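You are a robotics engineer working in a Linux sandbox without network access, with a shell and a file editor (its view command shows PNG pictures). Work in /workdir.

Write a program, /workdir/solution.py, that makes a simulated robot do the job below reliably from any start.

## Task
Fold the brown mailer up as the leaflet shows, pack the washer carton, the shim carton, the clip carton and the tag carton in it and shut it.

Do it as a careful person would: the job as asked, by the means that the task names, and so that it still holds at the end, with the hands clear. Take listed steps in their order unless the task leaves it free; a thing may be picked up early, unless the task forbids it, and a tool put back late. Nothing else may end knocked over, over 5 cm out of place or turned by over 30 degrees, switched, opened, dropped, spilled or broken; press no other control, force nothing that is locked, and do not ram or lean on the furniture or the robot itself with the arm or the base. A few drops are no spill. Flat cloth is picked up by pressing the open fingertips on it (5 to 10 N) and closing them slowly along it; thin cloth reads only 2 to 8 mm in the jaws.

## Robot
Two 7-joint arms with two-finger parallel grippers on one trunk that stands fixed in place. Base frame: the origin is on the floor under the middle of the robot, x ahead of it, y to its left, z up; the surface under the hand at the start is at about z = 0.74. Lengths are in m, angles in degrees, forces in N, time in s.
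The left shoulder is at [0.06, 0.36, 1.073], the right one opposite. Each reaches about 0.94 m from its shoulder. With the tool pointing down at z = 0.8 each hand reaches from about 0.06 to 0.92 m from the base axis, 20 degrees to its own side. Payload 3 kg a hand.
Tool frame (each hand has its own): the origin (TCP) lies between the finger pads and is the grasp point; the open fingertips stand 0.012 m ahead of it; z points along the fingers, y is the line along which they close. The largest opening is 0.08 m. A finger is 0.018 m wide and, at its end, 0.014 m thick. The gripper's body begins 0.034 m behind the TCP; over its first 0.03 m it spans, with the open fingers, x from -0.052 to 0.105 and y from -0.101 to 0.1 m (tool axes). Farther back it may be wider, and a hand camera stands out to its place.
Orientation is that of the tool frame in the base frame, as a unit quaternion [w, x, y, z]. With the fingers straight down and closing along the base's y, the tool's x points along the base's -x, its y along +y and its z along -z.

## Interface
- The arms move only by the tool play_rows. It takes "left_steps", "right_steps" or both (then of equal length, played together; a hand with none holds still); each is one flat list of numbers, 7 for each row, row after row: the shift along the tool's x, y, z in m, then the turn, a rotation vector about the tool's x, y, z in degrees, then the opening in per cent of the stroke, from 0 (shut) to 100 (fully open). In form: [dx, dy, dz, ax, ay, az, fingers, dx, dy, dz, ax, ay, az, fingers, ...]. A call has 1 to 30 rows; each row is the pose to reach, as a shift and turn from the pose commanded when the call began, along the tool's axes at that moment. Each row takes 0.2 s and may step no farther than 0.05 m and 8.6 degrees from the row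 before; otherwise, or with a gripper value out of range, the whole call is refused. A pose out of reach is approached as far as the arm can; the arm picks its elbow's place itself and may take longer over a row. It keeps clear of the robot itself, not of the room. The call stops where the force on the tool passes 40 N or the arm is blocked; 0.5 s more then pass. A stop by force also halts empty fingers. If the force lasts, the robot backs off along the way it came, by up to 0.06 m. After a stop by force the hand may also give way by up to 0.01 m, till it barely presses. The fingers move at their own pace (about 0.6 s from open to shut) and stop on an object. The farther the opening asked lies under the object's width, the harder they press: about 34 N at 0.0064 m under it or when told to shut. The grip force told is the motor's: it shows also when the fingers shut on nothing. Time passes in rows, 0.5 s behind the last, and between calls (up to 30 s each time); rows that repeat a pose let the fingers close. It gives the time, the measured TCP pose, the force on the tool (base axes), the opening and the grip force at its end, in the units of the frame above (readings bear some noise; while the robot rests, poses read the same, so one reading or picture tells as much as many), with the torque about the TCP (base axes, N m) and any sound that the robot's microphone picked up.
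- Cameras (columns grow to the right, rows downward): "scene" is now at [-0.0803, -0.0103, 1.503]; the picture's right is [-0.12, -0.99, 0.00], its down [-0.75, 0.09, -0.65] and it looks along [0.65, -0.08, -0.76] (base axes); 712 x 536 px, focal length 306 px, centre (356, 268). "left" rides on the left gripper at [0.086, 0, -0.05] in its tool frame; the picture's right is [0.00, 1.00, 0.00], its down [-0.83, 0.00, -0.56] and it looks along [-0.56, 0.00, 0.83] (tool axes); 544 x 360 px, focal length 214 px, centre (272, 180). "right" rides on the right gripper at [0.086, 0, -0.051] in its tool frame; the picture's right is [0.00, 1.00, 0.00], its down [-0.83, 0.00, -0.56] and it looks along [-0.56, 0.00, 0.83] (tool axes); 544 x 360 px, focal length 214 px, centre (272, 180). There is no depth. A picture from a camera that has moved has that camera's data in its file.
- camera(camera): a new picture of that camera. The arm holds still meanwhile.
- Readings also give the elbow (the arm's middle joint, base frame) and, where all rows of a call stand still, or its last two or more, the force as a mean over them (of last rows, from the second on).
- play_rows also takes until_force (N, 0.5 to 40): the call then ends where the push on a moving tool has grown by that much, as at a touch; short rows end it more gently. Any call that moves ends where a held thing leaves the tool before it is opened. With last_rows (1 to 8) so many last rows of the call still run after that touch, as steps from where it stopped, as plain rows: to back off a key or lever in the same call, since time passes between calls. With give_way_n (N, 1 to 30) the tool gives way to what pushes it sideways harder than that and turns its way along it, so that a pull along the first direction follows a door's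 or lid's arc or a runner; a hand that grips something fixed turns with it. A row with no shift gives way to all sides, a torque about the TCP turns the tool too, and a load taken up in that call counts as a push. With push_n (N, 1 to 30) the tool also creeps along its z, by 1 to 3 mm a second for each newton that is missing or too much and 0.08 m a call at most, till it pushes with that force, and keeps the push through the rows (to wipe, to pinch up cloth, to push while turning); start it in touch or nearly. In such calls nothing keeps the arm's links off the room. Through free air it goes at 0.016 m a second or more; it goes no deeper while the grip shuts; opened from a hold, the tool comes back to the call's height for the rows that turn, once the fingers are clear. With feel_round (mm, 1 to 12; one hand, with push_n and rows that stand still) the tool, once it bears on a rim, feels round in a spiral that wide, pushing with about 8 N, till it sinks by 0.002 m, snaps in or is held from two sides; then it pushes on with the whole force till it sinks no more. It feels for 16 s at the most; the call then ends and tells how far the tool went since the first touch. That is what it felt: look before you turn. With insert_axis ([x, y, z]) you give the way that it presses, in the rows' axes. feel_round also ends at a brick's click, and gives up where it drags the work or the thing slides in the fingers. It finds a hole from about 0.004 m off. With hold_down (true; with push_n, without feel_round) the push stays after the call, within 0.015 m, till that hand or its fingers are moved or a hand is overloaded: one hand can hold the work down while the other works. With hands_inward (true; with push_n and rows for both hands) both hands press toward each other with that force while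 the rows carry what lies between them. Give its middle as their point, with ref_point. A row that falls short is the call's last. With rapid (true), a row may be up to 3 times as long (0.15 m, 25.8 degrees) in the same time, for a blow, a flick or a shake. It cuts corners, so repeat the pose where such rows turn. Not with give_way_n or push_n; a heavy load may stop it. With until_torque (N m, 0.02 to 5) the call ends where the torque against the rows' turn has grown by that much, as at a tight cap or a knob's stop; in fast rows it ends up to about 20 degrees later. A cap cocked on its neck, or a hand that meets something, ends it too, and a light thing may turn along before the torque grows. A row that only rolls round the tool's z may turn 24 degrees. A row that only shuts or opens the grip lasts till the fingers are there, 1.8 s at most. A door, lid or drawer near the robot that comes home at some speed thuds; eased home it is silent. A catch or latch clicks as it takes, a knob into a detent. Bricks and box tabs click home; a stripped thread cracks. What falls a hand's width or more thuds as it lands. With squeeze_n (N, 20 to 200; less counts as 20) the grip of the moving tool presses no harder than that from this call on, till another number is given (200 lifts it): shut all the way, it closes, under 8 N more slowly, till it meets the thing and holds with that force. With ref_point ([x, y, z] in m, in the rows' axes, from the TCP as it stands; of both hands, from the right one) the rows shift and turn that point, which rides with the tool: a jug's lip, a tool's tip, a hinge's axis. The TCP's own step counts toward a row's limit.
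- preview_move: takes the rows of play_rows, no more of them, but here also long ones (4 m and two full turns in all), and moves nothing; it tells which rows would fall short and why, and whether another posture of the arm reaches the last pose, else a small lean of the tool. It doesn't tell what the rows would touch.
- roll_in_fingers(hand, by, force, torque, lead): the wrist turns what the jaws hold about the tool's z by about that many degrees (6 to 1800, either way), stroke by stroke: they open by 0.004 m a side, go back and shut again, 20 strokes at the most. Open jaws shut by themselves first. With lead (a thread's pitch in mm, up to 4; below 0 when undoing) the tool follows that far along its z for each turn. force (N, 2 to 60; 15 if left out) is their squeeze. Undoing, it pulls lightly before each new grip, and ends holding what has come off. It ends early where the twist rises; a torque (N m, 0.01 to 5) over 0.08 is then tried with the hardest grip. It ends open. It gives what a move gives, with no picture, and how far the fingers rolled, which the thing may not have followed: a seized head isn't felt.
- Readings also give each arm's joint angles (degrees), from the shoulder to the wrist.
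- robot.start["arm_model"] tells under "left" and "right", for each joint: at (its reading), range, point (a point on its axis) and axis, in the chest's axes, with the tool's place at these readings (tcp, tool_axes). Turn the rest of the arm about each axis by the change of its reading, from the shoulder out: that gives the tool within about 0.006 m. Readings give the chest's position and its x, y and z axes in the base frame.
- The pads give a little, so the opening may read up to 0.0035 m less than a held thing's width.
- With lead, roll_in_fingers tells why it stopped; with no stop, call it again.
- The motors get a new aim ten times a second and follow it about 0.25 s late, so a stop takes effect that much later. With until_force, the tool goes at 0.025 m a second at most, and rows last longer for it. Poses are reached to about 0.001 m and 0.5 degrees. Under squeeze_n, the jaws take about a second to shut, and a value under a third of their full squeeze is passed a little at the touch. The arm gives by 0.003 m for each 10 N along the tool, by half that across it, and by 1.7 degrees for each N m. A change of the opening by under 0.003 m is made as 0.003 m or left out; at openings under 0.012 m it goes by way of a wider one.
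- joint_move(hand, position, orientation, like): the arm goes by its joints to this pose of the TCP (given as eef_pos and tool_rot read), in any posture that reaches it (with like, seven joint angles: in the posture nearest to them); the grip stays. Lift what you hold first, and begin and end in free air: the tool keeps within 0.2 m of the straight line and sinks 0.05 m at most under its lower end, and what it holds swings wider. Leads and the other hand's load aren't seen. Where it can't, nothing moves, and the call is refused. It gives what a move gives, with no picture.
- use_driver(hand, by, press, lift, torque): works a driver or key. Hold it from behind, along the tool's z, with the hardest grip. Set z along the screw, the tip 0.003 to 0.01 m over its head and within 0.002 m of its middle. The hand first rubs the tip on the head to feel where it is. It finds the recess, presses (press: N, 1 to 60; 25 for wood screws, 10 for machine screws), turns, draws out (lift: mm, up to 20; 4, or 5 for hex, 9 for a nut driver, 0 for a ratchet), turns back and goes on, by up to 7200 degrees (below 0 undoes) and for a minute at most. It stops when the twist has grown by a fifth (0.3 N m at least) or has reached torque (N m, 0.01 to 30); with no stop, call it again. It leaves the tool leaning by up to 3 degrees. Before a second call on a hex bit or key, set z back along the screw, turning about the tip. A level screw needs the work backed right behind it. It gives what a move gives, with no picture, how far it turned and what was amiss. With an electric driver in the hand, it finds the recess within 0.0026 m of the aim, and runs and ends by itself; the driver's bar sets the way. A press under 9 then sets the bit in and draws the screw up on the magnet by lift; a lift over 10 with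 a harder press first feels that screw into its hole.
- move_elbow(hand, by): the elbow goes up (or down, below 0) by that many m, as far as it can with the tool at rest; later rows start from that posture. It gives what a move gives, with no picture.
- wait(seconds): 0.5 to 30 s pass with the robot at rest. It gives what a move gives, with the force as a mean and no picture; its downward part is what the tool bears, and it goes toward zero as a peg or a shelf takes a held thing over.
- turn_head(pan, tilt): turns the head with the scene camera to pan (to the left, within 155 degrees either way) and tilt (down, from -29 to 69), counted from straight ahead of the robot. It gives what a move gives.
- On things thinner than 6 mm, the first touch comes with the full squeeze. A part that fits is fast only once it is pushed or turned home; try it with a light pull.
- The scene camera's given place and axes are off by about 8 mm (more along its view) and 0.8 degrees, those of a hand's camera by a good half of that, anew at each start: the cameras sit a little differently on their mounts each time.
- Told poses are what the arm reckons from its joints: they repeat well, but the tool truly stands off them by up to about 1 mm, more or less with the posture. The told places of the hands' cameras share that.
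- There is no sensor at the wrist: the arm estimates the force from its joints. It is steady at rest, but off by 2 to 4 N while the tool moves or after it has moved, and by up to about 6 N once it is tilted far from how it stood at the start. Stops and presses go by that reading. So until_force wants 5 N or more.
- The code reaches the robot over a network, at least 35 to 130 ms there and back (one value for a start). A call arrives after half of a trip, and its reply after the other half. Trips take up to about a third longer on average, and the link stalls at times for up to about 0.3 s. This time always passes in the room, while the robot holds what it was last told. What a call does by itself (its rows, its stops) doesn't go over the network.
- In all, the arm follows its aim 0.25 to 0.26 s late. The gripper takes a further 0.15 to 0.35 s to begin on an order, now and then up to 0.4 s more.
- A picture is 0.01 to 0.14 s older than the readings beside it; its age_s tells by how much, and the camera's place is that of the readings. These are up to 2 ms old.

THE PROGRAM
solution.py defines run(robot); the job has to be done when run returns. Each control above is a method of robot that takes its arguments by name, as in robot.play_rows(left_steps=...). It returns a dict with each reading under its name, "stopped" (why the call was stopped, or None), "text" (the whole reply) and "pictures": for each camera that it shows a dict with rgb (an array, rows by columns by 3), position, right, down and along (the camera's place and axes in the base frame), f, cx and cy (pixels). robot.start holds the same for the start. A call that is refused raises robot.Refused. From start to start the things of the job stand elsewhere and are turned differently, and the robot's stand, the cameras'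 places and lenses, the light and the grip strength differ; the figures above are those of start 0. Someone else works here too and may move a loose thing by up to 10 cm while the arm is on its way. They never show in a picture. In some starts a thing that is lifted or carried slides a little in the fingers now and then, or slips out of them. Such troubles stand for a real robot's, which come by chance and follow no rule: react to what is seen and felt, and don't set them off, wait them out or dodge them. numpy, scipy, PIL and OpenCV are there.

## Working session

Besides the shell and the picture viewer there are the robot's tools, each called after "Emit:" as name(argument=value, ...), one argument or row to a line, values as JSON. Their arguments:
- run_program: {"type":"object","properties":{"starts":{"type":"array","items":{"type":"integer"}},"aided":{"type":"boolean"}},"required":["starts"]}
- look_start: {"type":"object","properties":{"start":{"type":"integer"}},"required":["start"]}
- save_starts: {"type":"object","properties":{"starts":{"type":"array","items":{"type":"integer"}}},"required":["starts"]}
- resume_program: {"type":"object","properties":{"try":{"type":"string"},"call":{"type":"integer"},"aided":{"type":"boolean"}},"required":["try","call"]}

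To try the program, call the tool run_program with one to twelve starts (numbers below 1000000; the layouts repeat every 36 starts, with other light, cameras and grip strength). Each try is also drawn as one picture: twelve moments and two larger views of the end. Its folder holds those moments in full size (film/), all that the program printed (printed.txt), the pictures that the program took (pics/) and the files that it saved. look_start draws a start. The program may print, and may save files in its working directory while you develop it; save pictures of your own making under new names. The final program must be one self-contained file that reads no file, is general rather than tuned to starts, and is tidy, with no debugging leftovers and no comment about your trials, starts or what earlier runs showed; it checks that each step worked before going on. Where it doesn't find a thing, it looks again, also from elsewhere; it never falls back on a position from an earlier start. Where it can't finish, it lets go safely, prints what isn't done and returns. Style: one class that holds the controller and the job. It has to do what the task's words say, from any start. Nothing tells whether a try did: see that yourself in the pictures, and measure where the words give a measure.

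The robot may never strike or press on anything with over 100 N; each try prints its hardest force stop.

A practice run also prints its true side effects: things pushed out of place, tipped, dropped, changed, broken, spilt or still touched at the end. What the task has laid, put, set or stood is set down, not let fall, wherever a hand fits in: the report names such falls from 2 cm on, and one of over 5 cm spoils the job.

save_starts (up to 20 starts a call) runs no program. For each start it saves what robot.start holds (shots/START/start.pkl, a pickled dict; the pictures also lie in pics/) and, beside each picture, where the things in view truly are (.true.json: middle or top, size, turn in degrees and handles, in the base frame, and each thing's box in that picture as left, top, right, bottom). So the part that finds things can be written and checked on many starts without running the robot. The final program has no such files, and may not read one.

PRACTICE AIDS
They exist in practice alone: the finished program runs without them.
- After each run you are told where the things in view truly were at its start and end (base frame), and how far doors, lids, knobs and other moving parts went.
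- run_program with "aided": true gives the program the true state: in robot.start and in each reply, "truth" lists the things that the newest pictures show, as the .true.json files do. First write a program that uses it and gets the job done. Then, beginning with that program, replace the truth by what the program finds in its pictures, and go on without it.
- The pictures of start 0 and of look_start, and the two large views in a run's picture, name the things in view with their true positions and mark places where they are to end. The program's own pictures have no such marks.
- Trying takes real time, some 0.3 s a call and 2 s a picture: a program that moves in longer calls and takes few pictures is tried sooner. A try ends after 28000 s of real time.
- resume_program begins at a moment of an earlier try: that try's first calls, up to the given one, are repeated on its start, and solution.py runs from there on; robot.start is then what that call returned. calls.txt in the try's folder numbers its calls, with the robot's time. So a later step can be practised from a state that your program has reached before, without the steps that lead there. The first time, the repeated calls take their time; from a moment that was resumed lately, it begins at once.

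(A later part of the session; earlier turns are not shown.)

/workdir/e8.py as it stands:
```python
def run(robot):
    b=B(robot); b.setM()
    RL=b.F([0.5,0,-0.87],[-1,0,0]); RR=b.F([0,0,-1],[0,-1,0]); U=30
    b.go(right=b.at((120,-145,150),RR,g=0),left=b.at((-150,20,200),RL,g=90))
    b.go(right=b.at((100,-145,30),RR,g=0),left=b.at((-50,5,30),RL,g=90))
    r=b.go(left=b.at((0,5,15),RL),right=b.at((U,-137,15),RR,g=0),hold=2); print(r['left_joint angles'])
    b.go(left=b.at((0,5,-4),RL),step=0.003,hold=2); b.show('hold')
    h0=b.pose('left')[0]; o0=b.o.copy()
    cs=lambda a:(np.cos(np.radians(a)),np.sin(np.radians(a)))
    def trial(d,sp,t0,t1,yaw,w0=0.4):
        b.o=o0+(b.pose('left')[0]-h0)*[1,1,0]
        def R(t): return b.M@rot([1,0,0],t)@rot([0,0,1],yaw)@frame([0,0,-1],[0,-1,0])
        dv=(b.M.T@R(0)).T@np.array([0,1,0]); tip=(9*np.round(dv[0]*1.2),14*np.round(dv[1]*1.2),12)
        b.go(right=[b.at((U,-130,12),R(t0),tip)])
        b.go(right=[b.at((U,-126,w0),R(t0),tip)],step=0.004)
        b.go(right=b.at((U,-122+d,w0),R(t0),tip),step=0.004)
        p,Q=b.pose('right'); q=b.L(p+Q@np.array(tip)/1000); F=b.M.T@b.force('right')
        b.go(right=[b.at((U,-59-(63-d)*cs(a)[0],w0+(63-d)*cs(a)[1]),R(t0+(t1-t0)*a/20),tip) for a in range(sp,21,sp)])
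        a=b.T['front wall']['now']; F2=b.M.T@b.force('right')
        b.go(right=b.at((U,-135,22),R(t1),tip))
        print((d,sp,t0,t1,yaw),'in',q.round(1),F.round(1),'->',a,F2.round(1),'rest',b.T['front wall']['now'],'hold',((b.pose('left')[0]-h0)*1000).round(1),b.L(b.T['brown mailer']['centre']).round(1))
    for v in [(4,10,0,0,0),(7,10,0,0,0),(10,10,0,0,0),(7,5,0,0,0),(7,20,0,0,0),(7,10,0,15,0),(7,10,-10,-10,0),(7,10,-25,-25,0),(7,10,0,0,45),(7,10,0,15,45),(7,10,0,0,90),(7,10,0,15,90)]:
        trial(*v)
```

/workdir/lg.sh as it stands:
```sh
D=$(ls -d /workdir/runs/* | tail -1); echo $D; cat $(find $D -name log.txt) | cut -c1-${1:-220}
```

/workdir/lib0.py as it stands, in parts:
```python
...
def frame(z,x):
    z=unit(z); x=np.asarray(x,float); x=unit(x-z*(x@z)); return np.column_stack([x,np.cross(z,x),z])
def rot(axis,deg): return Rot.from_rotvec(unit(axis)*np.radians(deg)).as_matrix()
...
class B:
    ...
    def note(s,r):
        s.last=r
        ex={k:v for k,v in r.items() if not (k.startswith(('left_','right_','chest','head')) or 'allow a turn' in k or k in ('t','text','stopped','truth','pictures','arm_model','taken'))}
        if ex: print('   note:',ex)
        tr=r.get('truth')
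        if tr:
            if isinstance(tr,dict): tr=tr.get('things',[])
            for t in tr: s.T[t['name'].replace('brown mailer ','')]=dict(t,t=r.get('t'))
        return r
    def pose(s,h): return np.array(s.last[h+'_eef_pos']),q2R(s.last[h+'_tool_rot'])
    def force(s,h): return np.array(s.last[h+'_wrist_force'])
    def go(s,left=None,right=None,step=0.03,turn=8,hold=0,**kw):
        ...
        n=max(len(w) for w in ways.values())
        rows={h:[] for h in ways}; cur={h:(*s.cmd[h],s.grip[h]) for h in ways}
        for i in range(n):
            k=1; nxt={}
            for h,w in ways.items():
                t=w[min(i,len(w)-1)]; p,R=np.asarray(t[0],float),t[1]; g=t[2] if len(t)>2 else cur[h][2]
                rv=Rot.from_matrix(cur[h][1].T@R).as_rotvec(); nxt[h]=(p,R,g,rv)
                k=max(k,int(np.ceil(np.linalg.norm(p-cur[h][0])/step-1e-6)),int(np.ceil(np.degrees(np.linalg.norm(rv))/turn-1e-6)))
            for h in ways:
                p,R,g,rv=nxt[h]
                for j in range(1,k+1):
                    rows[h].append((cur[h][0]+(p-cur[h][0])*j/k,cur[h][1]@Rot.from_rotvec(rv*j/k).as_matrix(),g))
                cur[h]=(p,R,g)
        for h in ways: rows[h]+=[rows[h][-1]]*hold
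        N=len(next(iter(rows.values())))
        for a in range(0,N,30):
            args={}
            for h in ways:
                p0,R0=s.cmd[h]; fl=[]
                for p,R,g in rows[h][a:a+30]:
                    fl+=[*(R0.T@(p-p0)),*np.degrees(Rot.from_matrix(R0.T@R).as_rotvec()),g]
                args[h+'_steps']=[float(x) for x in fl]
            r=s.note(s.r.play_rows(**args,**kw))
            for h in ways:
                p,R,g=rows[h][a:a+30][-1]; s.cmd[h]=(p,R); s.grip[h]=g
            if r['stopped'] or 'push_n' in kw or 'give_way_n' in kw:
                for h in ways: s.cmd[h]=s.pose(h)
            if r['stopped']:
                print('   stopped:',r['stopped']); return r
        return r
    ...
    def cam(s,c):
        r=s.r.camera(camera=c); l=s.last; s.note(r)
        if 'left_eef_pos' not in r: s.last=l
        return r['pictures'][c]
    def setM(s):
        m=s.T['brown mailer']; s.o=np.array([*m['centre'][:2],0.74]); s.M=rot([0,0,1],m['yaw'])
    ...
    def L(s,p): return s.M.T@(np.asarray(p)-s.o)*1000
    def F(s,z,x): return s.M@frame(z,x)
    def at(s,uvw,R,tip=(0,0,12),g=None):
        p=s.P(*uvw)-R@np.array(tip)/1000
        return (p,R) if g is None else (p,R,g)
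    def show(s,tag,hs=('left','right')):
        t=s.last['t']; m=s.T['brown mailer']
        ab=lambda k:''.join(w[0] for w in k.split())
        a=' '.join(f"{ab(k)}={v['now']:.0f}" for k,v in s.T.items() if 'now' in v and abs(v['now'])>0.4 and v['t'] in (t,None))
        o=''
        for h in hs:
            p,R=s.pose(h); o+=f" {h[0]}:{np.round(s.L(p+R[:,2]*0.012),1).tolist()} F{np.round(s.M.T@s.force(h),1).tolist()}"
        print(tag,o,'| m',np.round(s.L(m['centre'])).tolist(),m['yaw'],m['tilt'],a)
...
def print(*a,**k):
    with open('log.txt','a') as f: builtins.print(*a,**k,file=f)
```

```bash
cd /workdir; sh lg.sh 260 | head -24
```

```text
/workdir/runs/012_start33
[17.1, 40.9, 17.6, 113.6, 49.5, 20.2, -110.6]
hold  l:[0.4, 5.4, 7.5] F[-1.3, -6.3, 23.9] r:[30.1, -137.3, 15.6] F[1.5, 0.4, 0.9] | m [0.0, 0.0, 1.0] -94.0 0 
   note: {'right hand out of reach, approached as far as the arm can': 'row 2 (row 2: the arm would meet the other arm; short by 0.005 m and 0.0 degrees)'}
   note: {'right hand out of reach, approached as far as the arm can': 'row 1 (row 1: the arm would meet the other arm; short by 0.01 m and 0.0 degrees)'}
(4, 10, 0, 0, 0) in [  29.9 -124.     0.6] [1.6 1.2 0.7] -> 0.0 [1.6 1.2 0.7] rest 0.0 hold [0. 0. 0.] [0. 0. 1.]
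   note: {'stops so far': '1, the hardest at 40 N', 'stopped in row 1 (right hand)': 'the force on the tool passed its limit at 40 N (the readings are from after the stop); the commanded pose is now the measured one'}
   stopped: stopped in row 1 (right hand): the force on the tool passed its limit at 40 N (the readings are from after the stop); the commanded pose is now the measured one
   note: {'stops so far': '1, the hardest at 40 N'}
   note: {'right hand out of reach, approached as far as the arm can': 'row 1 (row 1: the arm would meet the other arm; short by 0.003 m and 0.0 degrees)', 'stops so far': '1, the hardest at 40 N'}
   note: {'right hand out of reach, approached as far as the arm can': 'row 1 (row 1: the arm would meet the other arm; short by 0.009 m and 0.0 degrees)', 'stops so far': '1, the hardest at 40 N'}
   note: {'stops so far': '1, the hardest at 40 N'}
(7, 10, 0, 0, 0) in [  29.1 -125.9   -0.2] [1.3 0.4 0.4] -> 0.0 [ 2.3 -0.4  0. ] rest 0.0 hold [0.1 0.  0.3] [-1.  -0.1  1. ]
   note: {'stops so far': '2, the hardest at 40 N', 'stopped in row 1 (right hand)': 'the force on the tool passed its limit at 40 N (the readings are from after the stop); the commanded pose is now the measured one'}
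   stopped: stopped in row 1 (right hand): the force on the tool passed its limit at 40 N (the readings are from after the stop); the commanded pose is now the measured one
   note: {'stops so far': '2, the hardest at 40 N'}
   note: {'right hand out of reach, approached as far as the arm can': 'row 1 (row 1: the arm would meet the other arm; short by 0.003 m and 0.0 degrees)', 'stops so far': '2, the hardest at 40 N'}
   note: {'right hand out of reach, approached as far as the arm can': 'row 1 (row 1: the arm would meet the other arm; short by 0.009 m and 0.0 degrees)', 'stops so far': '2, the hardest at 40 N'}
   note: {'stops so far': '2, the hardest at 40 N'}
(10, 10, 0, 0, 0) in [  30.1 -126.    -0.1] [ 2.5 -1.   1. ] -> 0.0 [ 2.5 -1.   1. ] rest 0.0 hold [0.2 0.  0.5] [-1.  -0.2  2. ]
   note: {'stops so far': '3, the hardest at 40 N', 'stopped in row 1 (right hand)': 'the force on the tool passed its limit at 40 N (the readings are from after the stop); the commanded pose is now the measured one'}
   stopped: stopped in row 1 (right hand): the force on the tool passed its limit at 40 N (the readings are from after the stop); the commanded pose is now the measured one
   note: {'stops so far': '3, the hardest at 40 N'}
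   note: {'right hand out of reach, approached as far as the arm can': 'row 1 (row 1: the arm would meet the other arm; short by 0.004 m and 0.0 degrees)', 'stops so far': '3, the hardest at 40 N'}
```

```bash
cd /workdir
python3 - <<'E'
s=open('lib0.py').read()
s=s.replace("'arm_model','taken'))}","'arm_model','taken','stops so far'))}").replace("if r['stopped'] or 'push_n' in kw or 'give_way_n' in kw:\n                for h in ways: s.cmd[h]=s.pose(h)","for h in ways:\n                if r['stopped'] or 'push_n' in kw or 'give_way_n' in kw or any(k.startswith(h+' hand out of') for k in r): s.cmd[h]=s.pose(h)")
s=s.replace("print('   stopped:',r['stopped']); return r","return r").replace("print('   note:',ex)","print('   note:',str(ex).replace('out of reach, approached as far as the arm can','OOR')[:170])")
open('lib0.py','w').write(s)
s=open('e8.py').read()
s=s.replace("U=30","U=65").replace("b.at((0,5,15),RL)","b.at((-55,5,15),RL)").replace("b.at((0,5,-4),RL)","b.at((-55,5,-5),RL)").replace("b.at((-50,5,30)","b.at((-70,5,30)")
s=s.replace("b.o=o0+(b.pose('left')[0]-h0)*[1,1,0]","b.setM()")
open('e8.py','w').write(s)
E
cat lib0.py e8.py > solution.py
```

```text
(no output)
```

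Emit:
run_program(
  starts=[33],
  aided=true,
)

```text
start 33: the program ran to its end; ended at 74 s after 64 calls; force stops 1, the hardest at 40 N; side effects: mailer is still touched; mailer front is still touched; picture: runs/013_start33/film.png
truly, at the start (base frame, m): brown mailer middle [0.562, -0.006, 0.741], turned -94.0 degrees; washer carton middle [0.673, 0.165, 0.749], turned -44.0 degrees; brown mailer inside top [0.566, -0.006, 0.743], turned -94.0 degrees; shim carton middle [0.801, 0.185, 0.749], turned 9.0 degrees; clip carton middle [0.484, -0.295, 0.749], turned 105.0 degrees; tag carton middle [0.739, -0.229, 0.749], turned 7.0 degrees; brown mailer right inner wall middle [0.548, -0.204, 0.741], turned to 0.0 degrees (shut 90.0, open 0.0); brown mailer right wall top middle [0.551, -0.17, 0.741], turned to 0.0 degrees (shut 90.0, open 0.0); knurled nut middle [0.538, -0.465, 0.749], turned -90.0 degrees; brown mailer right outer wall middle [0.553, -0.135, 0.741], turned to -0.0 degrees (shut 90.0, open 0.0); brown mailer left inner wall middle [0.575, 0.193, 0.741], turned to 0.0 degrees (shut 90.0, open 0.0); brown mailer right front ear middle [0.465, -0.12, 0.741], turned to -0.0 degrees (shut 90.0, open 0.0); brown mailer left wall top middle [0.573, 0.159, 0.741], turned to 0.0 degrees (shut 90.0, open 0.0); brown mailer left outer wall middle [0.571, 0.124, 0.741], turned to -0.0 degrees (shut 90.0, open 0.0); brown mailer left front ear middle [0.481, 0.121, 0.741], turned to -0.0 degrees (shut 90.0, open 0.0); brown mailer right back ear middle [0.643, -0.133, 0.741], turned to 0.0 degrees (shut 90.0, open 0.0)
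truly, at the end (base frame, m): brown mailer middle [0.61, 0.016, 0.742], turned -73.0 degrees; washer carton middle [0.687, 0.196, 0.749], turned -38.0 degrees; brown mailer inside top [0.614, 0.017, 0.743], turned -73.0 degrees; shim carton middle [0.806, 0.214, 0.749], turned -28.0 degrees; tag carton middle [0.739, -0.229, 0.749], turned 7.0 degrees; brown mailer front wall middle [0.524, -0.011, 0.742], turned to 0.1 degrees (shut 90.0, open 0.0); brown mailer left outer wall middle [0.571, 0.14, 0.742], turned to 0.6 degrees (shut 90.0, open 0.0); brown mailer right front ear middle [0.561, -0.127, 0.742], turned to -0.0 degrees (shut 90.0, open 0.0); brown mailer left front ear middle [0.489, 0.105, 0.742], turned to 0.0 degrees (shut 90.0, open 0.0); brown mailer left wall top middle [0.561, 0.173, 0.742], turned to 0.0 degrees (shut 90.0, open 0.0); brown mailer back wall middle [0.696, 0.043, 0.741], turned to -0.0 degrees (shut 90.0, open 0.0); brown mailer left back ear middle [0.659, 0.158, 0.742], turned to 1.0 degrees (shut 90.0, open 0.0); brown mailer left inner wall middle [0.55, 0.206, 0.743], turned to 0.0 degrees (shut 90.0, open 0.0); brown mailer right outer wall middle [0.649, -0.108, 0.742], turned to 0.1 degrees (shut 90.0, open 0.0); brown mailer right wall top middle [0.659, -0.142, 0.742], turned to -0.0 degrees (shut 90.0, open 0.0); brown mailer right back ear middle [0.731, -0.073, 0.742], turned to 0.0 degrees (shut 90.0, open 0.0)
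truly, parts that move: brown mailer right inner wall turns from 90 (shut) to 0 (open) degrees: 0 at the start, 0 to 0 on the way, 0 at the end; brown mailer right wall top turns from 90 (shut) to 0 (open) degrees: 0 at the start, 0 to 0 on the way, -0 at the end; brown mailer right outer wall turns from 90 (shut) to 0 (open) degrees: -0 at the start, -0 to 0.1 on the way, 0.1 at the end; brown mailer left inner wall turns from 90 (shut) to 0 (open) degrees: 0 at the start, 0 to 0 on the way, 0 at the end; brown mailer right front ear turns from 90 (shut) to 0 (open) degrees: -0 at the start, -0 to -0 on the way, -0 at the end; brown mailer left wall top turns from 90 (shut) to 0 (open) degrees: 0 at the start, 0 to 0 on the way, 0 at the end; brown mailer left outer wall turns from 90 (shut) to 0 (open) degrees: -0 at the start, -0 to 1 on the way, 0.6 at the end; brown mailer left front ear turns from 90 (shut) to 0 (open) degrees: -0 at the start, -0 to -0 on the way, 0 at the end
```

```bash
cd /workdir; sh lg.sh 200 | head -24
```

```text
/workdir/runs/013_start33
[10.7, 38.6, 18.5, 117.8, 50.6, 21.6, -116.6]
hold  l:[-54.9, 4.7, 7.4] F[-0.6, -8.9, 29.5] r:[65.3, -137.0, 15.6] F[2.6, -0.3, -0.2] | m [0.0, 0.0, 1.0] -94.0 0 
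(4, 10, 0, 0, 0) in [  65.1 -120.4    0.5] [ 2.4 -2.6  1.9] -> 1.2 [ 1.1 -0.4 -0.7] rest 1.2 hold [1.4 0.  0. ] [-0.1  2.   1. ]
(7, 10, 0, 0, 0) in [  65.8 -118.9   -0.4] [ 3.5 -8.1 -1.7] -> 0.9 [ 2.2  0.7 -0.7] rest 0.9 hold [3.5 0.6 0. ] [-1.2  2.9  1. ]
(10, 10, 0, 0, 0) in [  66.3 -116.9   -0.4] [  3.  -10.3   1.9] -> 0.7 [ 3.6 -0.5 -0.1] rest 0.7 hold [5. 1. 0.] [-1.1  4.   1. ]
   note: {'stopped in row 3 (left hand)': 'the force on the tool passed its limit at 40 N (the readings are from after the stop); the commanded pose is now the measured one'}
(7, 5, 0, 0, 0) in [  66.1 -119.8   -0.3] [ 1.4 -0.2 -0.2] -> 1.3 [ 1.7  0.5 -1.9] rest 1.3 hold [5.2 1.3 0.5] [-1.1  5.   2. ]
(7, 20, 0, 0, 0) in [  64.6 -116.4   -0.2] [ 4.1 -4.4  0.1] -> 0.6 [ 1.8  0.2 -0.4] rest 0.6 hold [5.3 1.5 0.2] [0.1 5.  1. ]
(7, 10, 0, 15, 0) in [  64.7 -116.4    0.2] [ 1.9 -3.6  1.8] -> 0.7 [3.  0.  0.5] rest 0.7 hold [5.  1.6 0.2] [-1.7  5.1  1. ]
(7, 10, -10, -10, 0) in [  65.5 -115.5   -0.7] [ 3.  -5.2  1.1] -> 0.0 [ 0.9 -1.3 -1. ] rest 0.0 hold [5.2 1.6 0.2] [-1.6  5.2  1. ]
(7, 10, -25, -25, 0) in [  65.1 -115.8    0.4] [ 0.8 -5.6  3.6] -> 1.2 [-0.9 -2.7  0.7] rest 1.1 hold [5.1 1.7 0.2] [-2.3  5.4  1. ]
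(7, 10, 0, 0, 45) in [  65.8 -116.2   -0.6] [ 2.5 -3.4  1.4] -> 12.7 [ 2.  -4.  -3.7] rest 0.2 hold [5.4 1.5 0.2] [-1.3  4.3  1. ]
(7, 10, 0, 15, 45) in [  66.1 -116.6   -0.4] [ 3.4 -7.5  1.4] -> 12.5 [ 3.9 -2.6 -4. ] rest 0.1 hold [5.1 1.3 0.5] [-2.4  3.5  2. ]
(7, 10, 0, 0, 90) in [  65.  -116.2   -0.2] [ 4.8 -3.3  2.1] -> 12.7 [ 1.2 -5.8 -4.2] rest 0.2 hold [5.1 1.5 0.3] [-2.2  3.6  2. ]
(7, 10, 0, 15, 90) in [  65.4 -116.4   -0.3] [ 4.7 -9.5  6.1] -> 0.1 [1.8 1.  0. ] rest 0.1 hold [5.  1.1 0.3] [-2.8  4.9  2. ]
```

```bash
cd /workdir
cat > e9.py <<'E'
def run(robot):
    b=B(robot); b.setM()
    RL=b.F([0.42,0,-0.9],[-1,0,0]); RR=b.F([0,0,-1],[0,-1,0]); U=75
    b.go(right=b.at((120,-145,150),RR,g=0),left=b.at((-150,20,200),RL,g=100))
    b.go(right=b.at((100,-145,30),RR,g=0),left=b.at((-60,0,30),RL))
    cs=lambda a:(np.cos(np.radians(a)),np.sin(np.radians(a)))
    def trial(name,yaw,tip,g,t0=0,t1=0,Fp=10,hu=-25,big=False):
        b.setM()
        def R(t): return b.M@rot([1,0,0],t)@rot([0,0,1],yaw)@frame([0,0,-1],[0,-1,0])
        b.go(right=b.at((U,-132,25),R(t0),tip,g),left=b.at((-60,0,20),RL))
        b.go(right=b.at((U,-130,8),R(t0),tip),left=b.at((hu,0,12),RL))
        b.go(left=b.at((hu,0,-4),RL),step=0.004)
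        b.go(right=[b.at((U,-126,0.5),R(t0),tip)],step=0.004)
        v=-118
        for i in range(4):
            b.go(right=b.at((U,v,0.5),R(t0),tip),step=0.004); F=b.M.T@b.force('right')
            if -F[1]>Fp-1.5: break
            v+=min(4,(Fp+F[1])*0.8)
        d=v+122
        p,Q=b.pose('right'); q=b.L(p+Q@np.array(tip)/1000); s=f'{name} d={d:.1f} in {q.round(1)} {F.round(1)}'
        for A in ((4,8),(14,20)):
            b.go(right=[b.at((U,-59-(63-d)*cs(a)[0],0.5+(63-d)*cs(a)[1]),R(t0+(t1-t0)*a/20),tip) for a in A])
            s+=f" -> {b.T['front wall']['now']} t{b.T['brown mailer']['tilt']} {(b.M.T@b.force('right')).round(1)}"
        b.go(right=b.at((U,-135,22),R(t1),tip))
        print(s,'rest',b.T['front wall']['now'],b.L(b.T['brown mailer']['centre']).round(1))
        b.go(left=b.at((hu,0,14),RL))
    trial('side',0,(-9,0,12),0,hu=-50)
    trial('side-open',0,(-9,0,12),30,hu=-50)
    trial('corner',45,(-9,14,12),0,hu=-50)
    trial('outer',90,(0,14,12),0)
    trial('outer',90,(0,14,12),0,Fp=6)
    trial('outer tilt',90,(0,14,12),0,0,12)
    trial('pad',90,(0,-40,12),100,4,4)
    trial('pad',90,(0,-40,12),100,4,20)
    trial('pad',90,(0,-40,12),100,4,20,Fp=6)
    b.cam('right')
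E
python3 - <<'E'
exec(open('/workdir/lib0.py').read().split('class B')[0])
for y in (0,45,90): print((rot([0,0,1],y)@frame([0,0,-1],[0,-1,0])).T@[0,1,0])
E
cat lib0.py e9.py > solution.py
```

```text
[-1.  0.  0.]
[-0.7071 -0.7071  0.    ]
[-0. -1.  0.]
```

```bash
cd /workdir; sed -i 's/(-9,14,12)/(-9,-14,12)/; s/(0,14,12)/(0,-14,12)/; s/(0,-40,12),100,4/(0,40,12),100,3/' e9.py; cat lib0.py e9.py > solution.py
```

```text
(no output)
```

Emit:
run_program(
  starts=[33],
  aided=true,
)

```text
start 33: the program ran to its end; ended at 97 s after 100 calls; force stops 0; side effects: none; picture: runs/014_start33/film.png
truly, at the start (base frame, m): brown mailer middle [0.562, -0.006, 0.741], turned -94.0 degrees; washer carton middle [0.673, 0.165, 0.749], turned -44.0 degrees; brown mailer inside top [0.566, -0.006, 0.743], turned -94.0 degrees; shim carton middle [0.801, 0.185, 0.749], turned 9.0 degrees; clip carton middle [0.484, -0.295, 0.749], turned 105.0 degrees; tag carton middle [0.739, -0.229, 0.749], turned 7.0 degrees; brown mailer right inner wall middle [0.548, -0.204, 0.741], turned to 0.0 degrees (shut 90.0, open 0.0); brown mailer right wall top middle [0.551, -0.17, 0.741], turned to 0.0 degrees (shut 90.0, open 0.0); knurled nut middle [0.538, -0.465, 0.749], turned -90.0 degrees; brown mailer right outer wall middle [0.553, -0.135, 0.741], turned to -0.0 degrees (shut 90.0, open 0.0); brown mailer left inner wall middle [0.575, 0.193, 0.741], turned to 0.0 degrees (shut 90.0, open 0.0); brown mailer right front ear middle [0.465, -0.12, 0.741], turned to -0.0 degrees (shut 90.0, open 0.0); brown mailer left wall top middle [0.573, 0.159, 0.741], turned to 0.0 degrees (shut 90.0, open 0.0); brown mailer left outer wall middle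 [0.571, 0.124, 0.741], turned to -0.0 degrees (shut 90.0, open 0.0); brown mailer left front ear middle [0.481, 0.121, 0.741], turned to -0.0 degrees (shut 90.0, open 0.0); brown mailer right back ear middle [0.643, -0.133, 0.741], turned to 0.0 degrees (shut 90.0, open 0.0)
truly, at the end (base frame, m): brown mailer middle [0.596, 0.003, 0.741], turned -84.0 degrees; washer carton middle [0.681, 0.184, 0.749], turned -24.0 degrees; brown mailer inside top [0.6, 0.003, 0.743], turned -84.0 degrees; shim carton middle [0.801, 0.186, 0.749], turned 8.0 degrees; clip carton middle [0.484, -0.295, 0.749], turned 105.0 degrees; tag carton middle [0.739, -0.229, 0.749], turned 7.0 degrees; brown mailer right front ear middle [0.521, -0.127, 0.742], turned to 0.0 degrees (shut 90.0, open 0.0); brown mailer front wall middle [0.507, -0.007, 0.742], turned to 1.6 degrees (shut 90.0, open 0.0); brown mailer back wall middle [0.686, 0.013, 0.741], turned to -0.0 degrees (shut 90.0, open 0.0); brown mailer left outer wall middle [0.582, 0.132, 0.742], turned to 0.0 degrees (shut 90.0, open 0.0); brown mailer right outer wall middle [0.61, -0.126, 0.742], turned to 0.0 degrees (shut 90.0, open 0.0); brown mailer left front ear middle [0.494, 0.114, 0.742], turned to 0.0 degrees (shut 90.0, open 0.0); brown mailer left back ear middle [0.672, 0.133, 0.742], turned to 0.5 degrees (shut 90.0, open 0.0); brown mailer left wall top middle [0.578, 0.167, 0.742], turned to -0.0 degrees (shut 90.0, open 0.0); brown mailer right wall top middle [0.614, -0.161, 0.742], turned to -0.0 degrees (shut 90.0, open 0.0); brown mailer right inner wall middle [0.618, -0.195, 0.742], turned to -0.0 degrees (shut 90.0, open 0.0)
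truly, parts that move: brown mailer right inner wall turns from 90 (shut) to 0 (open) degrees: 0 at the start, 0 to 0 on the way, -0 at the end; brown mailer right wall top turns from 90 (shut) to 0 (open) degrees: 0 at the start, 0 to 0 on the way, -0 at the end; brown mailer right outer wall turns from 90 (shut) to 0 (open) degrees: -0 at the start, -0 to -0 on the way, 0 at the end; brown mailer left inner wall turns from 90 (shut) to 0 (open) degrees: 0 at the start, 0 to 0 on the way, -0 at the end; brown mailer right front ear turns from 90 (shut) to 0 (open) degrees: -0 at the start, -0 to -0 on the way, 0 at the end; brown mailer left wall top turns from 90 (shut) to 0 (open) degrees: 0 at the start, 0 to 0 on the way, -0 at the end; brown mailer left outer wall turns from 90 (shut) to 0 (open) degrees: -0 at the start, -0 to -0 on the way, 0 at the end; brown mailer left front ear turns from 90 (shut) to 0 (open) degrees: -0 at the start, -0 to -0 on the way, 0 at the end
```

```bash
cd /workdir; sh lg.sh 200 | head -24
```

```text
/workdir/runs/014_start33
side d=9.8 in [  75.1 -116.1    0.7] [ 3.9 -9.6  0.8] -> 5.3 t0 [ 4.2 -6.8 -1.1] -> 0.6 t0 [0.4 0.7 0.3] rest 0.6 [-1.3  4.9  1. ]
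side-open d=10.4 in [  75.3 -116.     0.3] [ 4.3 -8.9  2.8] -> 5.4 t0 [ 3.2 -6.9 -2.5] -> 0.1 t0 [ 0.3  0.3 -0.3] rest 0.1 [-1.2  6.   1. ]
corner d=10.0 in [  76.4 -115.4    0.9] [ 4.9 -9.1  1.8] -> 4.9 t0 [ 4.7 -4.9 -2.8] -> 14.6 t0 [ 2.9 -7.3 -4. ] rest 0.2 [-1.1  5.   1. ]
outer d=12.7 in [  75.9 -114.2    0.9] [  4.7 -11.4   3.6] -> 4.6 t0 [  5.8 -10.4  -0.9] -> 13.4 t0 [ 3.9 -9.5 -3. ] rest 0.2 [-2.  6.  1.]
outer d=4.0 in [  76.  -120.6    0.2] [ 2.2 -7.3  3. ] -> 6.9 t0 [ 5.1 -4.3 -0.5] -> 0.1 t0 [ 0.2 -1.  -0.2] rest 0.1 [0.1 2.  1. ]
outer tilt d=6.6 in [  75.6 -118.6    0.6] [ 2.4 -9.7  2. ] -> 5.9 t0 [ 3.5 -4.7 -1.3] -> 15.7 t0 [ 4.9 -6.3 -4.2] rest 0.0 [0.1 3.  1. ]
pad d=9.5 in [  75.7 -117.1    0.2] [  3.8 -10.1   2.7] -> 5.7 t0 [ 5.9 -9.1 -1.2] -> 0.2 t0 [ 0.5  0.6 -1. ] rest 0.2 [-0.7  6.   1. ]
pad d=10.8 in [  76.1 -115.2    0.3] [ 4.2 -8.7  0.4] -> 5.7 t0 [ 2.4 -4.8 -1.8] -> 0.8 t0 [ 2.6  0.3 -0.2] rest 0.8 [-0.5  7.1  1. ]
pad d=4.0 in [  75.9 -120.6    0.3] [ 2.2 -7.   1.3] -> 6.5 t0 [ 1.4 -2.9 -2.3] -> 1.6 t0 [ 2.   1.3 -2. ] rest 1.6 [0.3 3.  1. ]
```

```bash
cd /workdir
cat > e10.py <<'E'
def run(robot):
    b=B(robot); b.setM()
    RL=b.F([0,-0.34,-0.94],[0,1,0]); RR=b.F([0,0,-1],[0,-1,0]); U=30
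    b.go(right=b.at((120,-145,150),RR,g=0),left=b.at((-150,60,200),b.F([0,0,-1],[-1,0,0]),g=100))
    b.go(right=b.at((U,-145,30),RR),left=b.at((-100,40,100),RL))
    b.go(left=b.at((10,40,15),RL))
    cs=lambda a:(np.cos(np.radians(a)),np.sin(np.radians(a)))
    def trial(name,yaw,tip,g,t0=0,t1=0,Fp=10):
        b.setM()
        def R(t): return b.M@rot([1,0,0],t)@rot([0,0,1],yaw)@frame([0,0,-1],[0,-1,0])
        b.go(right=b.at((U,-130,10),R(t0),tip),left=b.at((10,40,12),RL))
        b.go(left=b.at((10,40,-6),RL),step=0.004)
        b.go(right=[b.at((U,-126,0.2),R(t0),tip)],step=0.004)
        v=-117
        for i in range(4):
            b.go(right=b.at((U,v,0.2),R(t0),tip),step=0.004); F=b.M.T@b.force('right')
            if -F[1]>Fp-1.5: break
            v+=min(4,(Fp+F[1])*0.6)
        d=v+122
        p,Q=b.pose('right'); q=b.L(p+Q@np.array(tip)/1000); s=f'{name} d={d:.1f} in {q.round(1)} {F.round(1)}'
        for A in ((6,12,20),(30,40,50)):
            b.go(right=[b.at((U,-59+d*(1-a/100)-(63-a/10)*cs(a)[0],0.2+(63-a/10)*cs(a)[1]),R(t0+(t1-t0)*min(1,a/30)),tip) for a in A])
            a=b.T['front wall']['now']
            s+=f" -> {a} t{b.T['brown mailer']['tilt']} {(b.M.T@b.force('right')).round(1)}"
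            if a<5: break
        b.go(right=b.at((U,-135,10 if a>5 else 30),R(t1),tip),step=0.008)
        print(s,'rest',b.T['front wall']['now'],b.L(b.T['brown mailer']['centre']).round(1))
        if a<25: b.go(left=b.at((10,40,14),RL))
        return a>25
    for i in range(5):
        if trial('outer',90,(0,-14,12),0,0,20,13): break
    else: return
    b.setM(); tip=(0,-14,12)
    def R(t): return b.M@rot([1,0,0],t)@rot([0,0,1],90)@frame([0,0,-1],[0,-1,0])
    b.go(right=b.at((U,-135,10),R(35),tip))
    for A in (70,90,110,130):
        w=[b.at((U,-115,12),R(35),tip)]+[b.at((U,-60.5-45*cs(a)[0],1.5+45*cs(a)[1]),R(35),tip) for a in range(30,A+1,10)]
        b.go(right=w,step=0.012,hold=2); b.show(f'a{A}')
        b.go(right=w[::-1],step=0.012); b.show('free',['right'])
        b.note(robot.wait(seconds=10)); b.show('10s',['right'])
    b.cam('scene')
E
cat lib0.py e10.py > solution.py
```

```text
(no output)
```

Emit:
run_program(
  starts=[0],
  aided=true,
)

```text
start 0: the program ran to its end; ended at 107 s after 57 calls; force stops 4, the hardest at 59 N; side effects: mailer front is still touched; picture: runs/015_start0/film.png
truly, at the start (base frame, m): brown mailer middle [0.487, -0.1, 0.741], turned -85.0 degrees; washer carton middle [0.525, 0.219, 0.749], turned -28.0 degrees; brown mailer inside top [0.491, -0.099, 0.743], turned -85.0 degrees; shim carton middle [0.692, 0.153, 0.749], turned -98.0 degrees; clip carton middle [0.646, -0.391, 0.749], turned -133.0 degrees; tag carton middle [0.691, -0.298, 0.749], turned -19.0 degrees; brown mailer right inner wall middle [0.505, -0.298, 0.741], turned to 0.0 degrees (shut 90.0, open 0.0); brown mailer right wall top middle [0.502, -0.264, 0.741], turned to 0.0 degrees (shut 90.0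, open 0.0); brown mailer right outer wall middle [0.499, -0.229, 0.741], turned to -0.0 degrees (shut 90.0, open 0.0); brown mailer right front ear middle [0.409, -0.228, 0.741], turned to -0.0 degrees (shut 90.0, open 0.0); brown mailer left lid wing middle [0.657, 0.026, 0.741], turned to 0.0 degrees (shut 90.0, open 0.0); brown mailer right back ear middle [0.587, -0.212, 0.741], turned to 0.0 degrees (shut 90.0, open 0.0); brown mailer left back ear middle [0.565, 0.029, 0.741], turned to 0.0 degrees (shut 90.0, open 0.0); knurled nut middle [0.488, -0.465, 0.749], turned -90.0 degrees; brown mailer left inner wall middle [0.469, 0.099, 0.741], turned to 0.0 degrees (shut 90.0, open 0.0); brown mailer left wall top middle [0.472, 0.065, 0.741], turned to 0.0 degrees (shut 90.0, open 0.0)
truly, at the end (base frame, m): brown mailer middle [0.561, -0.087, 0.742], turned -81.0 degrees; washer carton middle [0.525, 0.219, 0.749], turned -28.0 degrees; brown mailer inside top [0.565, -0.087, 0.743], turned -81.0 degrees; shim carton middle [0.692, 0.153, 0.749], turned -98.0 degrees; tag carton middle [0.691, -0.298, 0.749], turned -19.0 degrees; brown mailer front wall middle [0.478, -0.101, 0.761], turned to 38.7 degrees (shut 90.0, open 0.0); brown mailer back wall middle [0.65, -0.073, 0.742], turned to 0.0 degrees (shut 90.0, open 0.0); brown mailer right front ear middle [0.499, -0.22, 0.76], turned to 0.0 degrees (shut 90.0, open 0.0); brown mailer right outer wall middle [0.582, -0.215, 0.742], turned to 0.1 degrees (shut 90.0, open 0.0); brown mailer right back ear middle [0.668, -0.192, 0.742], turned to 0.1 degrees (shut 90.0, open 0.0); brown mailer lid middle [0.738, -0.058, 0.742], turned to 0.0 degrees (shut 90.0, open 0.0); brown mailer left back ear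 middle [0.629, 0.047, 0.742], turned to 0.1 degrees (shut 90.0, open 0.0); brown mailer left outer wall middle [0.54, 0.041, 0.742], turned to 0.0 degrees (shut 90.0, open 0.0); brown mailer left front ear middle [0.46, 0.019, 0.76], turned to 0.0 degrees (shut 90.0, open 0.0); brown mailer right lid wing middle [0.756, -0.167, 0.742], turned to 0.1 degrees (shut 90.0, open 0.0); brown mailer left wall top middle [0.534, 0.076, 0.742], turned to -0.0 degrees (shut 90.0, open 0.0)
truly, parts that move: brown mailer right inner wall turns from 90 (shut) to 0 (open) degrees: 0 at the start, 0 to 0 on the way, 0 at the end; brown mailer right wall top turns from 90 (shut) to 0 (open) degrees: 0 at the start, 0 to 0 on the way, -0 at the end; brown mailer right outer wall turns from 90 (shut) to 0 (open) degrees: -0 at the start, -0 to 0.8 on the way, 0.1 at the end; brown mailer right front ear turns from 90 (shut) to 0 (open) degrees: -0 at the start, -0 to -0 on the way, 0 at the end; brown mailer left lid wing turns from 90 (shut) to 0 (open) degrees: 0 at the start, 0 to 0 on the way, 0 at the end; brown mailer right back ear turns from 90 (shut) to 0 (open) degrees: 0 at the start, 0 to 0.1 on the way, 0.1 at the end; brown mailer left back ear turns from 90 (shut) to 0 (open) degrees: 0 at the start, 0 to 0.1 on the way, 0.1 at the end; brown mailer left inner wall turns from 90 (shut) to 0 (open) degrees: 0 at the start, 0 to 0 on the way, 0 at the end
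```

```bash
cd /workdir; sh lg.sh 200 | head -34
```

```text
/workdir/runs/015_start0
   note: {'stopped in row 3 (left hand)': 'the force on the tool passed its limit at 40 N (the readings are from after the stop); the commanded pose is now the measured one'}
outer d=21.0 in [  30.2 -105.     0. ] [ 0.  -0.8  0.3] -> 1.1 t0 [1.1 1.1 1.4] rest 1.1 [ 0.7 20.   1. ]
outer d=21.0 in [  29.9 -105.1    0. ] [ 0.4 -0.6  1.5] -> -0.0 t0 [0.4 1.7 1.6] rest 0.0 [-1.  19.2  2. ]
outer d=21.0 in [  30.1 -105.1   -0.1] [1.2 1.9 1.2] -> 0.2 t0 [0.4 2.2 0.8] rest 0.2 [ 0.5 20.1  2. ]
outer d=21.0 in [  29.9 -105.6   -0.3] [ 0.2 -2.   0.1] -> 5.8 t4 [  0.7 -10.2   0.9] -> 42.3 t0 [-0.8 -5.7  2.3] rest 16.8 [-2.9 15.5  1. ]
   note: {'right hand OOR': 'row 2 (row 2: joint 6 at its end (1 is at the shoulder); short by 0.009 m and 9.0 degrees)'}
   note: {'right hand OOR': 'row 1 (row 1: joint 6 at its end (1 is at the shoulder); short by 0.009 m and 3.0 degrees)'}
a70  l:[14.6, 27.0, 6.2] F[2.2, 0.8, 0.0] r:[30.0, -157.0, 5.7] F[-0.9, -5.1, 7.4] | m [0.0, 0.0, 1.0] -81.0 0 row=1 fw=17
   note: {'right hand OOR': 'row 3 (row 3: joint 6 at its end (1 is at the shoulder); short by 0.01 m and 1.0 degrees)'}
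free  r:[30.3, -134.9, 14.8] F[-1.1, 0.9, 1.6] | m [0.0, 0.0, 1.0] -81.0 0 row=1 fw=17
10s  r:[30.2, -135.0, 14.7] F[-1.3, 0.9, 1.8] | m [0.0, 0.0, 1.0] -81.0 0 row=1 fw=17
   note: {'right hand OOR': 'row 1 (row 1: joint 6 at its end (1 is at the shoulder); short by 0.007 m and 3.0 degrees)'}
a90  l:[14.9, 27.2, 6.0] F[1.5, 1.6, 2.3] r:[29.8, -133.8, 14.8] F[-0.6, 1.4, 1.2] | m [0.0, 0.0, 1.0] -81.0 0 row=1 fw=17
   note: {'stopped in row 6 (right hand)': 'the force on the tool passed its limit at 47 N (the readings are from after the stop); the commanded pose is now the measured one'}
free  r:[29.2, -99.6, 37.4] F[-0.1, 1.8, 1.6] | m [-1.0, -1.0, 2.0] -81.0 0 fw=33
10s  r:[28.7, -101.5, 37.0] F[-0.5, -5.1, 3.9] | m [-2.0, 0.0, 1.0] -81.0 0 fw=36
   note: {'right hand OOR': 'row 1 (row 1: joint 6 at its end (1 is at the shoulder); short by 0.005 m and 0.0 degrees)'}
a110  l:[14.6, 27.0, 6.3] F[2.9, -0.5, 1.7] r:[28.9, -104.0, 33.5] F[-1.1, -2.7, 2.1] | m [-2.0, 0.0, 1.0] -81.0 0 fw=31
   note: {'stopped in row 3 (right hand)': 'the force on the tool passed its limit at 59 N (the readings are from after the stop); the commanded pose is now the measured one'}
free  r:[28.6, -97.9, 39.2] F[0.0, -1.8, 2.4] | m [-2.0, 0.0, 2.0] -81.0 0 fw=38
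10s  r:[29.0, -98.1, 39.2] F[0.4, -1.7, 3.3] | m [-2.0, 0.0, 2.0] -81.0 0 fw=38
   note: {'right hand OOR': 'row 1 (row 1: joint 6 at its end (1 is at the shoulder); short by 0.005 m and 0.0 degrees)'}
a130  l:[14.7, 27.1, 6.3] F[3.3, 0.5, 0.8] r:[29.2, -103.1, 35.1] F[-1.8, -3.9, 7.3] | m [-2.0, 0.0, 1.0] -81.0 0 fw=34
   note: {'stopped in row 3 (right hand)': 'the force on the tool passed its limit at 50 N (the readings are from after the stop); the commanded pose is now the measured one'}
free  r:[29.1, -96.9, 39.0] F[0.5, 2.7, 1.3] | m [-1.0, -2.0, 1.0] -81.0 0 fw=37
10s  r:[29.0, -98.3, 38.6] F[-0.5, 0.1, 2.5] | m [-2.0, 0.0, 2.0] -81.0 0 fw=39
```

```bash
cd /workdir
cat > e11.py <<'E'
def run(robot):
    b=B(robot); b.setM()
    RL=b.F([0.5,0,-0.87],[-1,0,0]); RR=b.F([0,0,-1],[1,0,0])
    b.go(right=b.at((250,0,150),RR,g=0),left=b.at((-100,20,200),RL,g=80))
    b.go(left=b.at((-40,0,15),RL,g=80),right=b.at((245,0,15),RR,g=0),hold=2)
    b.go(left=b.at((-40,0,-2),RL),step=0.003,hold=2); b.show('hold')
    cs=lambda a:(np.cos(np.radians(a)),np.sin(np.radians(a)))
    def R(t): return b.M@rot([0,1,0],t)@frame([0,0,-1],[1,0,0])
    tip=(-9,0,12)
    for i in range(4):
        b.go(right=[b.at((234,0,0),RR,tip)],step=0.005)
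        b.go(right=b.at((225,0,0),RR,tip),step=0.005); b.show('in',['right'])
        b.go(right=[b.at((165+60*cs(a)[0],0,60*cs(a)[1]),R(min(a,30)),tip) for a in (8,16,24,32,40,50,60,70)]); b.show(f'up',['right'])
        ok=b.T['right inner wall']['now']>10
        b.go(right=[b.at((165+60*cs(a)[0]+(0 if ok else 10),0,60*cs(a)[1]),R(30),tip) for a in (50,30)]+[b.at((240,0,20),R(30),tip)]); b.show('free',['right'])
        if ok: break
    b.cam('right')
    b.go(right=b.at((240,0,15),R(50),tip))
    b.go(right=b.at((200,0,15),R(50),tip),step=0.01); b.show('under',['right'])
    b.go(right=b.at((175,0,15),R(50),tip),step=0.01); b.show('under',['right'])
    b.go(right=b.at((150,0,15),R(50),tip),step=0.01); b.show('under',['right'])
    for A in (60,90,110,130):
        w=[b.at((99.5+50*cs(a)[0],0,1.5+50*cs(a)[1]),R(50),tip) for a in range(20,A+1,10)]
        b.go(right=w,step=0.012,hold=2); b.show(f'a{A}',['right'])
        b.go(right=w[::-1],step=0.012); b.show('free',['right'])
        if A==90: b.note(robot.wait(seconds=20)); b.show('20s',['right'])
    b.cam('scene')
E
cat lib0.py e11.py > solution.py
```

```text
(no output)
```

Emit:
run_program(
  starts=[0],
  aided=true,
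)

```text
start 0: the program ran to its end; ended at 58 s after 26 calls; force stops 12, the hardest at 62 N; side effects: none; picture: runs/016_start0/film.png
truly, at the start (base frame, m): brown mailer middle [0.487, -0.1, 0.741], turned -85.0 degrees; washer carton middle [0.525, 0.219, 0.749], turned -28.0 degrees; brown mailer inside top [0.491, -0.099, 0.743], turned -85.0 degrees; shim carton middle [0.692, 0.153, 0.749], turned -98.0 degrees; clip carton middle [0.646, -0.391, 0.749], turned -133.0 degrees; tag carton middle [0.691, -0.298, 0.749], turned -19.0 degrees; brown mailer right inner wall middle [0.505, -0.298, 0.741], turned to 0.0 degrees (shut 90.0, open 0.0); brown mailer right wall top middle [0.502, -0.264, 0.741], turned to 0.0 degrees (shut 90.0, open 0.0); brown mailer right outer wall middle [0.499, -0.229, 0.741], turned to -0.0 degrees (shut 90.0, open 0.0); brown mailer right front ear middle [0.409, -0.228, 0.741], turned to -0.0 degrees (shut 90.0, open 0.0); brown mailer left lid wing middle [0.657, 0.026, 0.741], turned to 0.0 degrees (shut 90.0, open 0.0); brown mailer right back ear middle [0.587, -0.212, 0.741], turned to 0.0 degrees (shut 90.0, open 0.0); brown mailer left back ear middle [0.565, 0.029, 0.741], turned to 0.0 degrees (shut 90.0, open 0.0); knurled nut middle [0.488, -0.465, 0.749], turned -90.0 degrees; brown mailer left inner wall middle [0.469, 0.099, 0.741], turned to 0.0 degrees (shut 90.0, open 0.0); brown mailer left wall top middle [0.472, 0.065, 0.741], turned to 0.0 degrees (shut 90.0, open 0.0)
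truly, at the end (base frame, m): brown mailer middle [0.496, -0.046, 0.741], turned -88.0 degrees; washer carton middle [0.525, 0.219, 0.749], turned -28.0 degrees; shim carton middle [0.692, 0.153, 0.749], turned -98.0 degrees; tag carton middle [0.691, -0.298, 0.749], turned -19.0 degrees; brown mailer right inner wall middle [0.502, -0.244, 0.75], turned to 1.8 degrees (shut 90.0, open 0.0); brown mailer right wall top middle [0.501, -0.211, 0.742], turned to 11.6 degrees (shut 90.0, open 0.0); brown mailer right outer wall middle [0.5, -0.176, 0.742], turned to 0.0 degrees (shut 90.0, open 0.0); brown mailer front wall middle [0.405, -0.049, 0.742], turned to 0.0 degrees (shut 90.0, open 0.0); brown mailer back wall middle [0.586, -0.043, 0.741], turned to -0.0 degrees (shut 90.0, open 0.0); brown mailer right front ear middle [0.41, -0.17, 0.742], turned to 0.0 degrees (shut 90.0, open 0.0); brown mailer right back ear middle [0.588, -0.165, 0.742], turned to 0.0 degrees (shut 90.0, open 0.0); brown mailer left outer wall middle [0.492, 0.084, 0.742], turned to 0.0 degrees (shut 90.0, open 0.0); brown mailer left front ear middle [0.403, 0.072, 0.742], turned to 0.0 degrees (shut 90.0, open 0.0); brown mailer left back ear middle [0.581, 0.078, 0.742], turned to 0.0 degrees (shut 90.0, open 0.0); brown mailer left wall top middle [0.49, 0.119, 0.742], turned to 0.0 degrees (shut 90.0, open 0.0); brown mailer lid middle [0.675, -0.041, 0.741], turned to 0.0 degrees (shut 90.0, open 0.0)
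truly, parts that move: brown mailer right inner wall turns from 90 (shut) to 0 (open) degrees: 0 at the start, 0 to 13.7 on the way, 1.8 at the end; brown mailer right wall top turns from 90 (shut) to 0 (open) degrees: 0 at the start, 0 to 33.8 on the way, 11.6 at the end; brown mailer right outer wall turns from 90 (shut) to 0 (open) degrees: -0 at the start, -0 to 12.3 on the way, 0 at the end; brown mailer right front ear turns from 90 (shut) to 0 (open) degrees: -0 at the start, -0 to -0 on the way, 0 at the end; brown mailer left lid wing turns from 90 (shut) to 0 (open) degrees: 0 at the start, 0 to 0 on the way, 0 at the end; brown mailer right back ear turns from 90 (shut) to 0 (open) degrees: 0 at the start, 0 to 0 on the way, 0 at the end; brown mailer left back ear turns from 90 (shut) to 0 (open) degrees: 0 at the start, 0 to 0 on the way, 0 at the end; brown mailer left inner wall turns from 90 (shut) to 0 (open) degrees: 0 at the start, 0 to 0 on the way, 0 at the end
```

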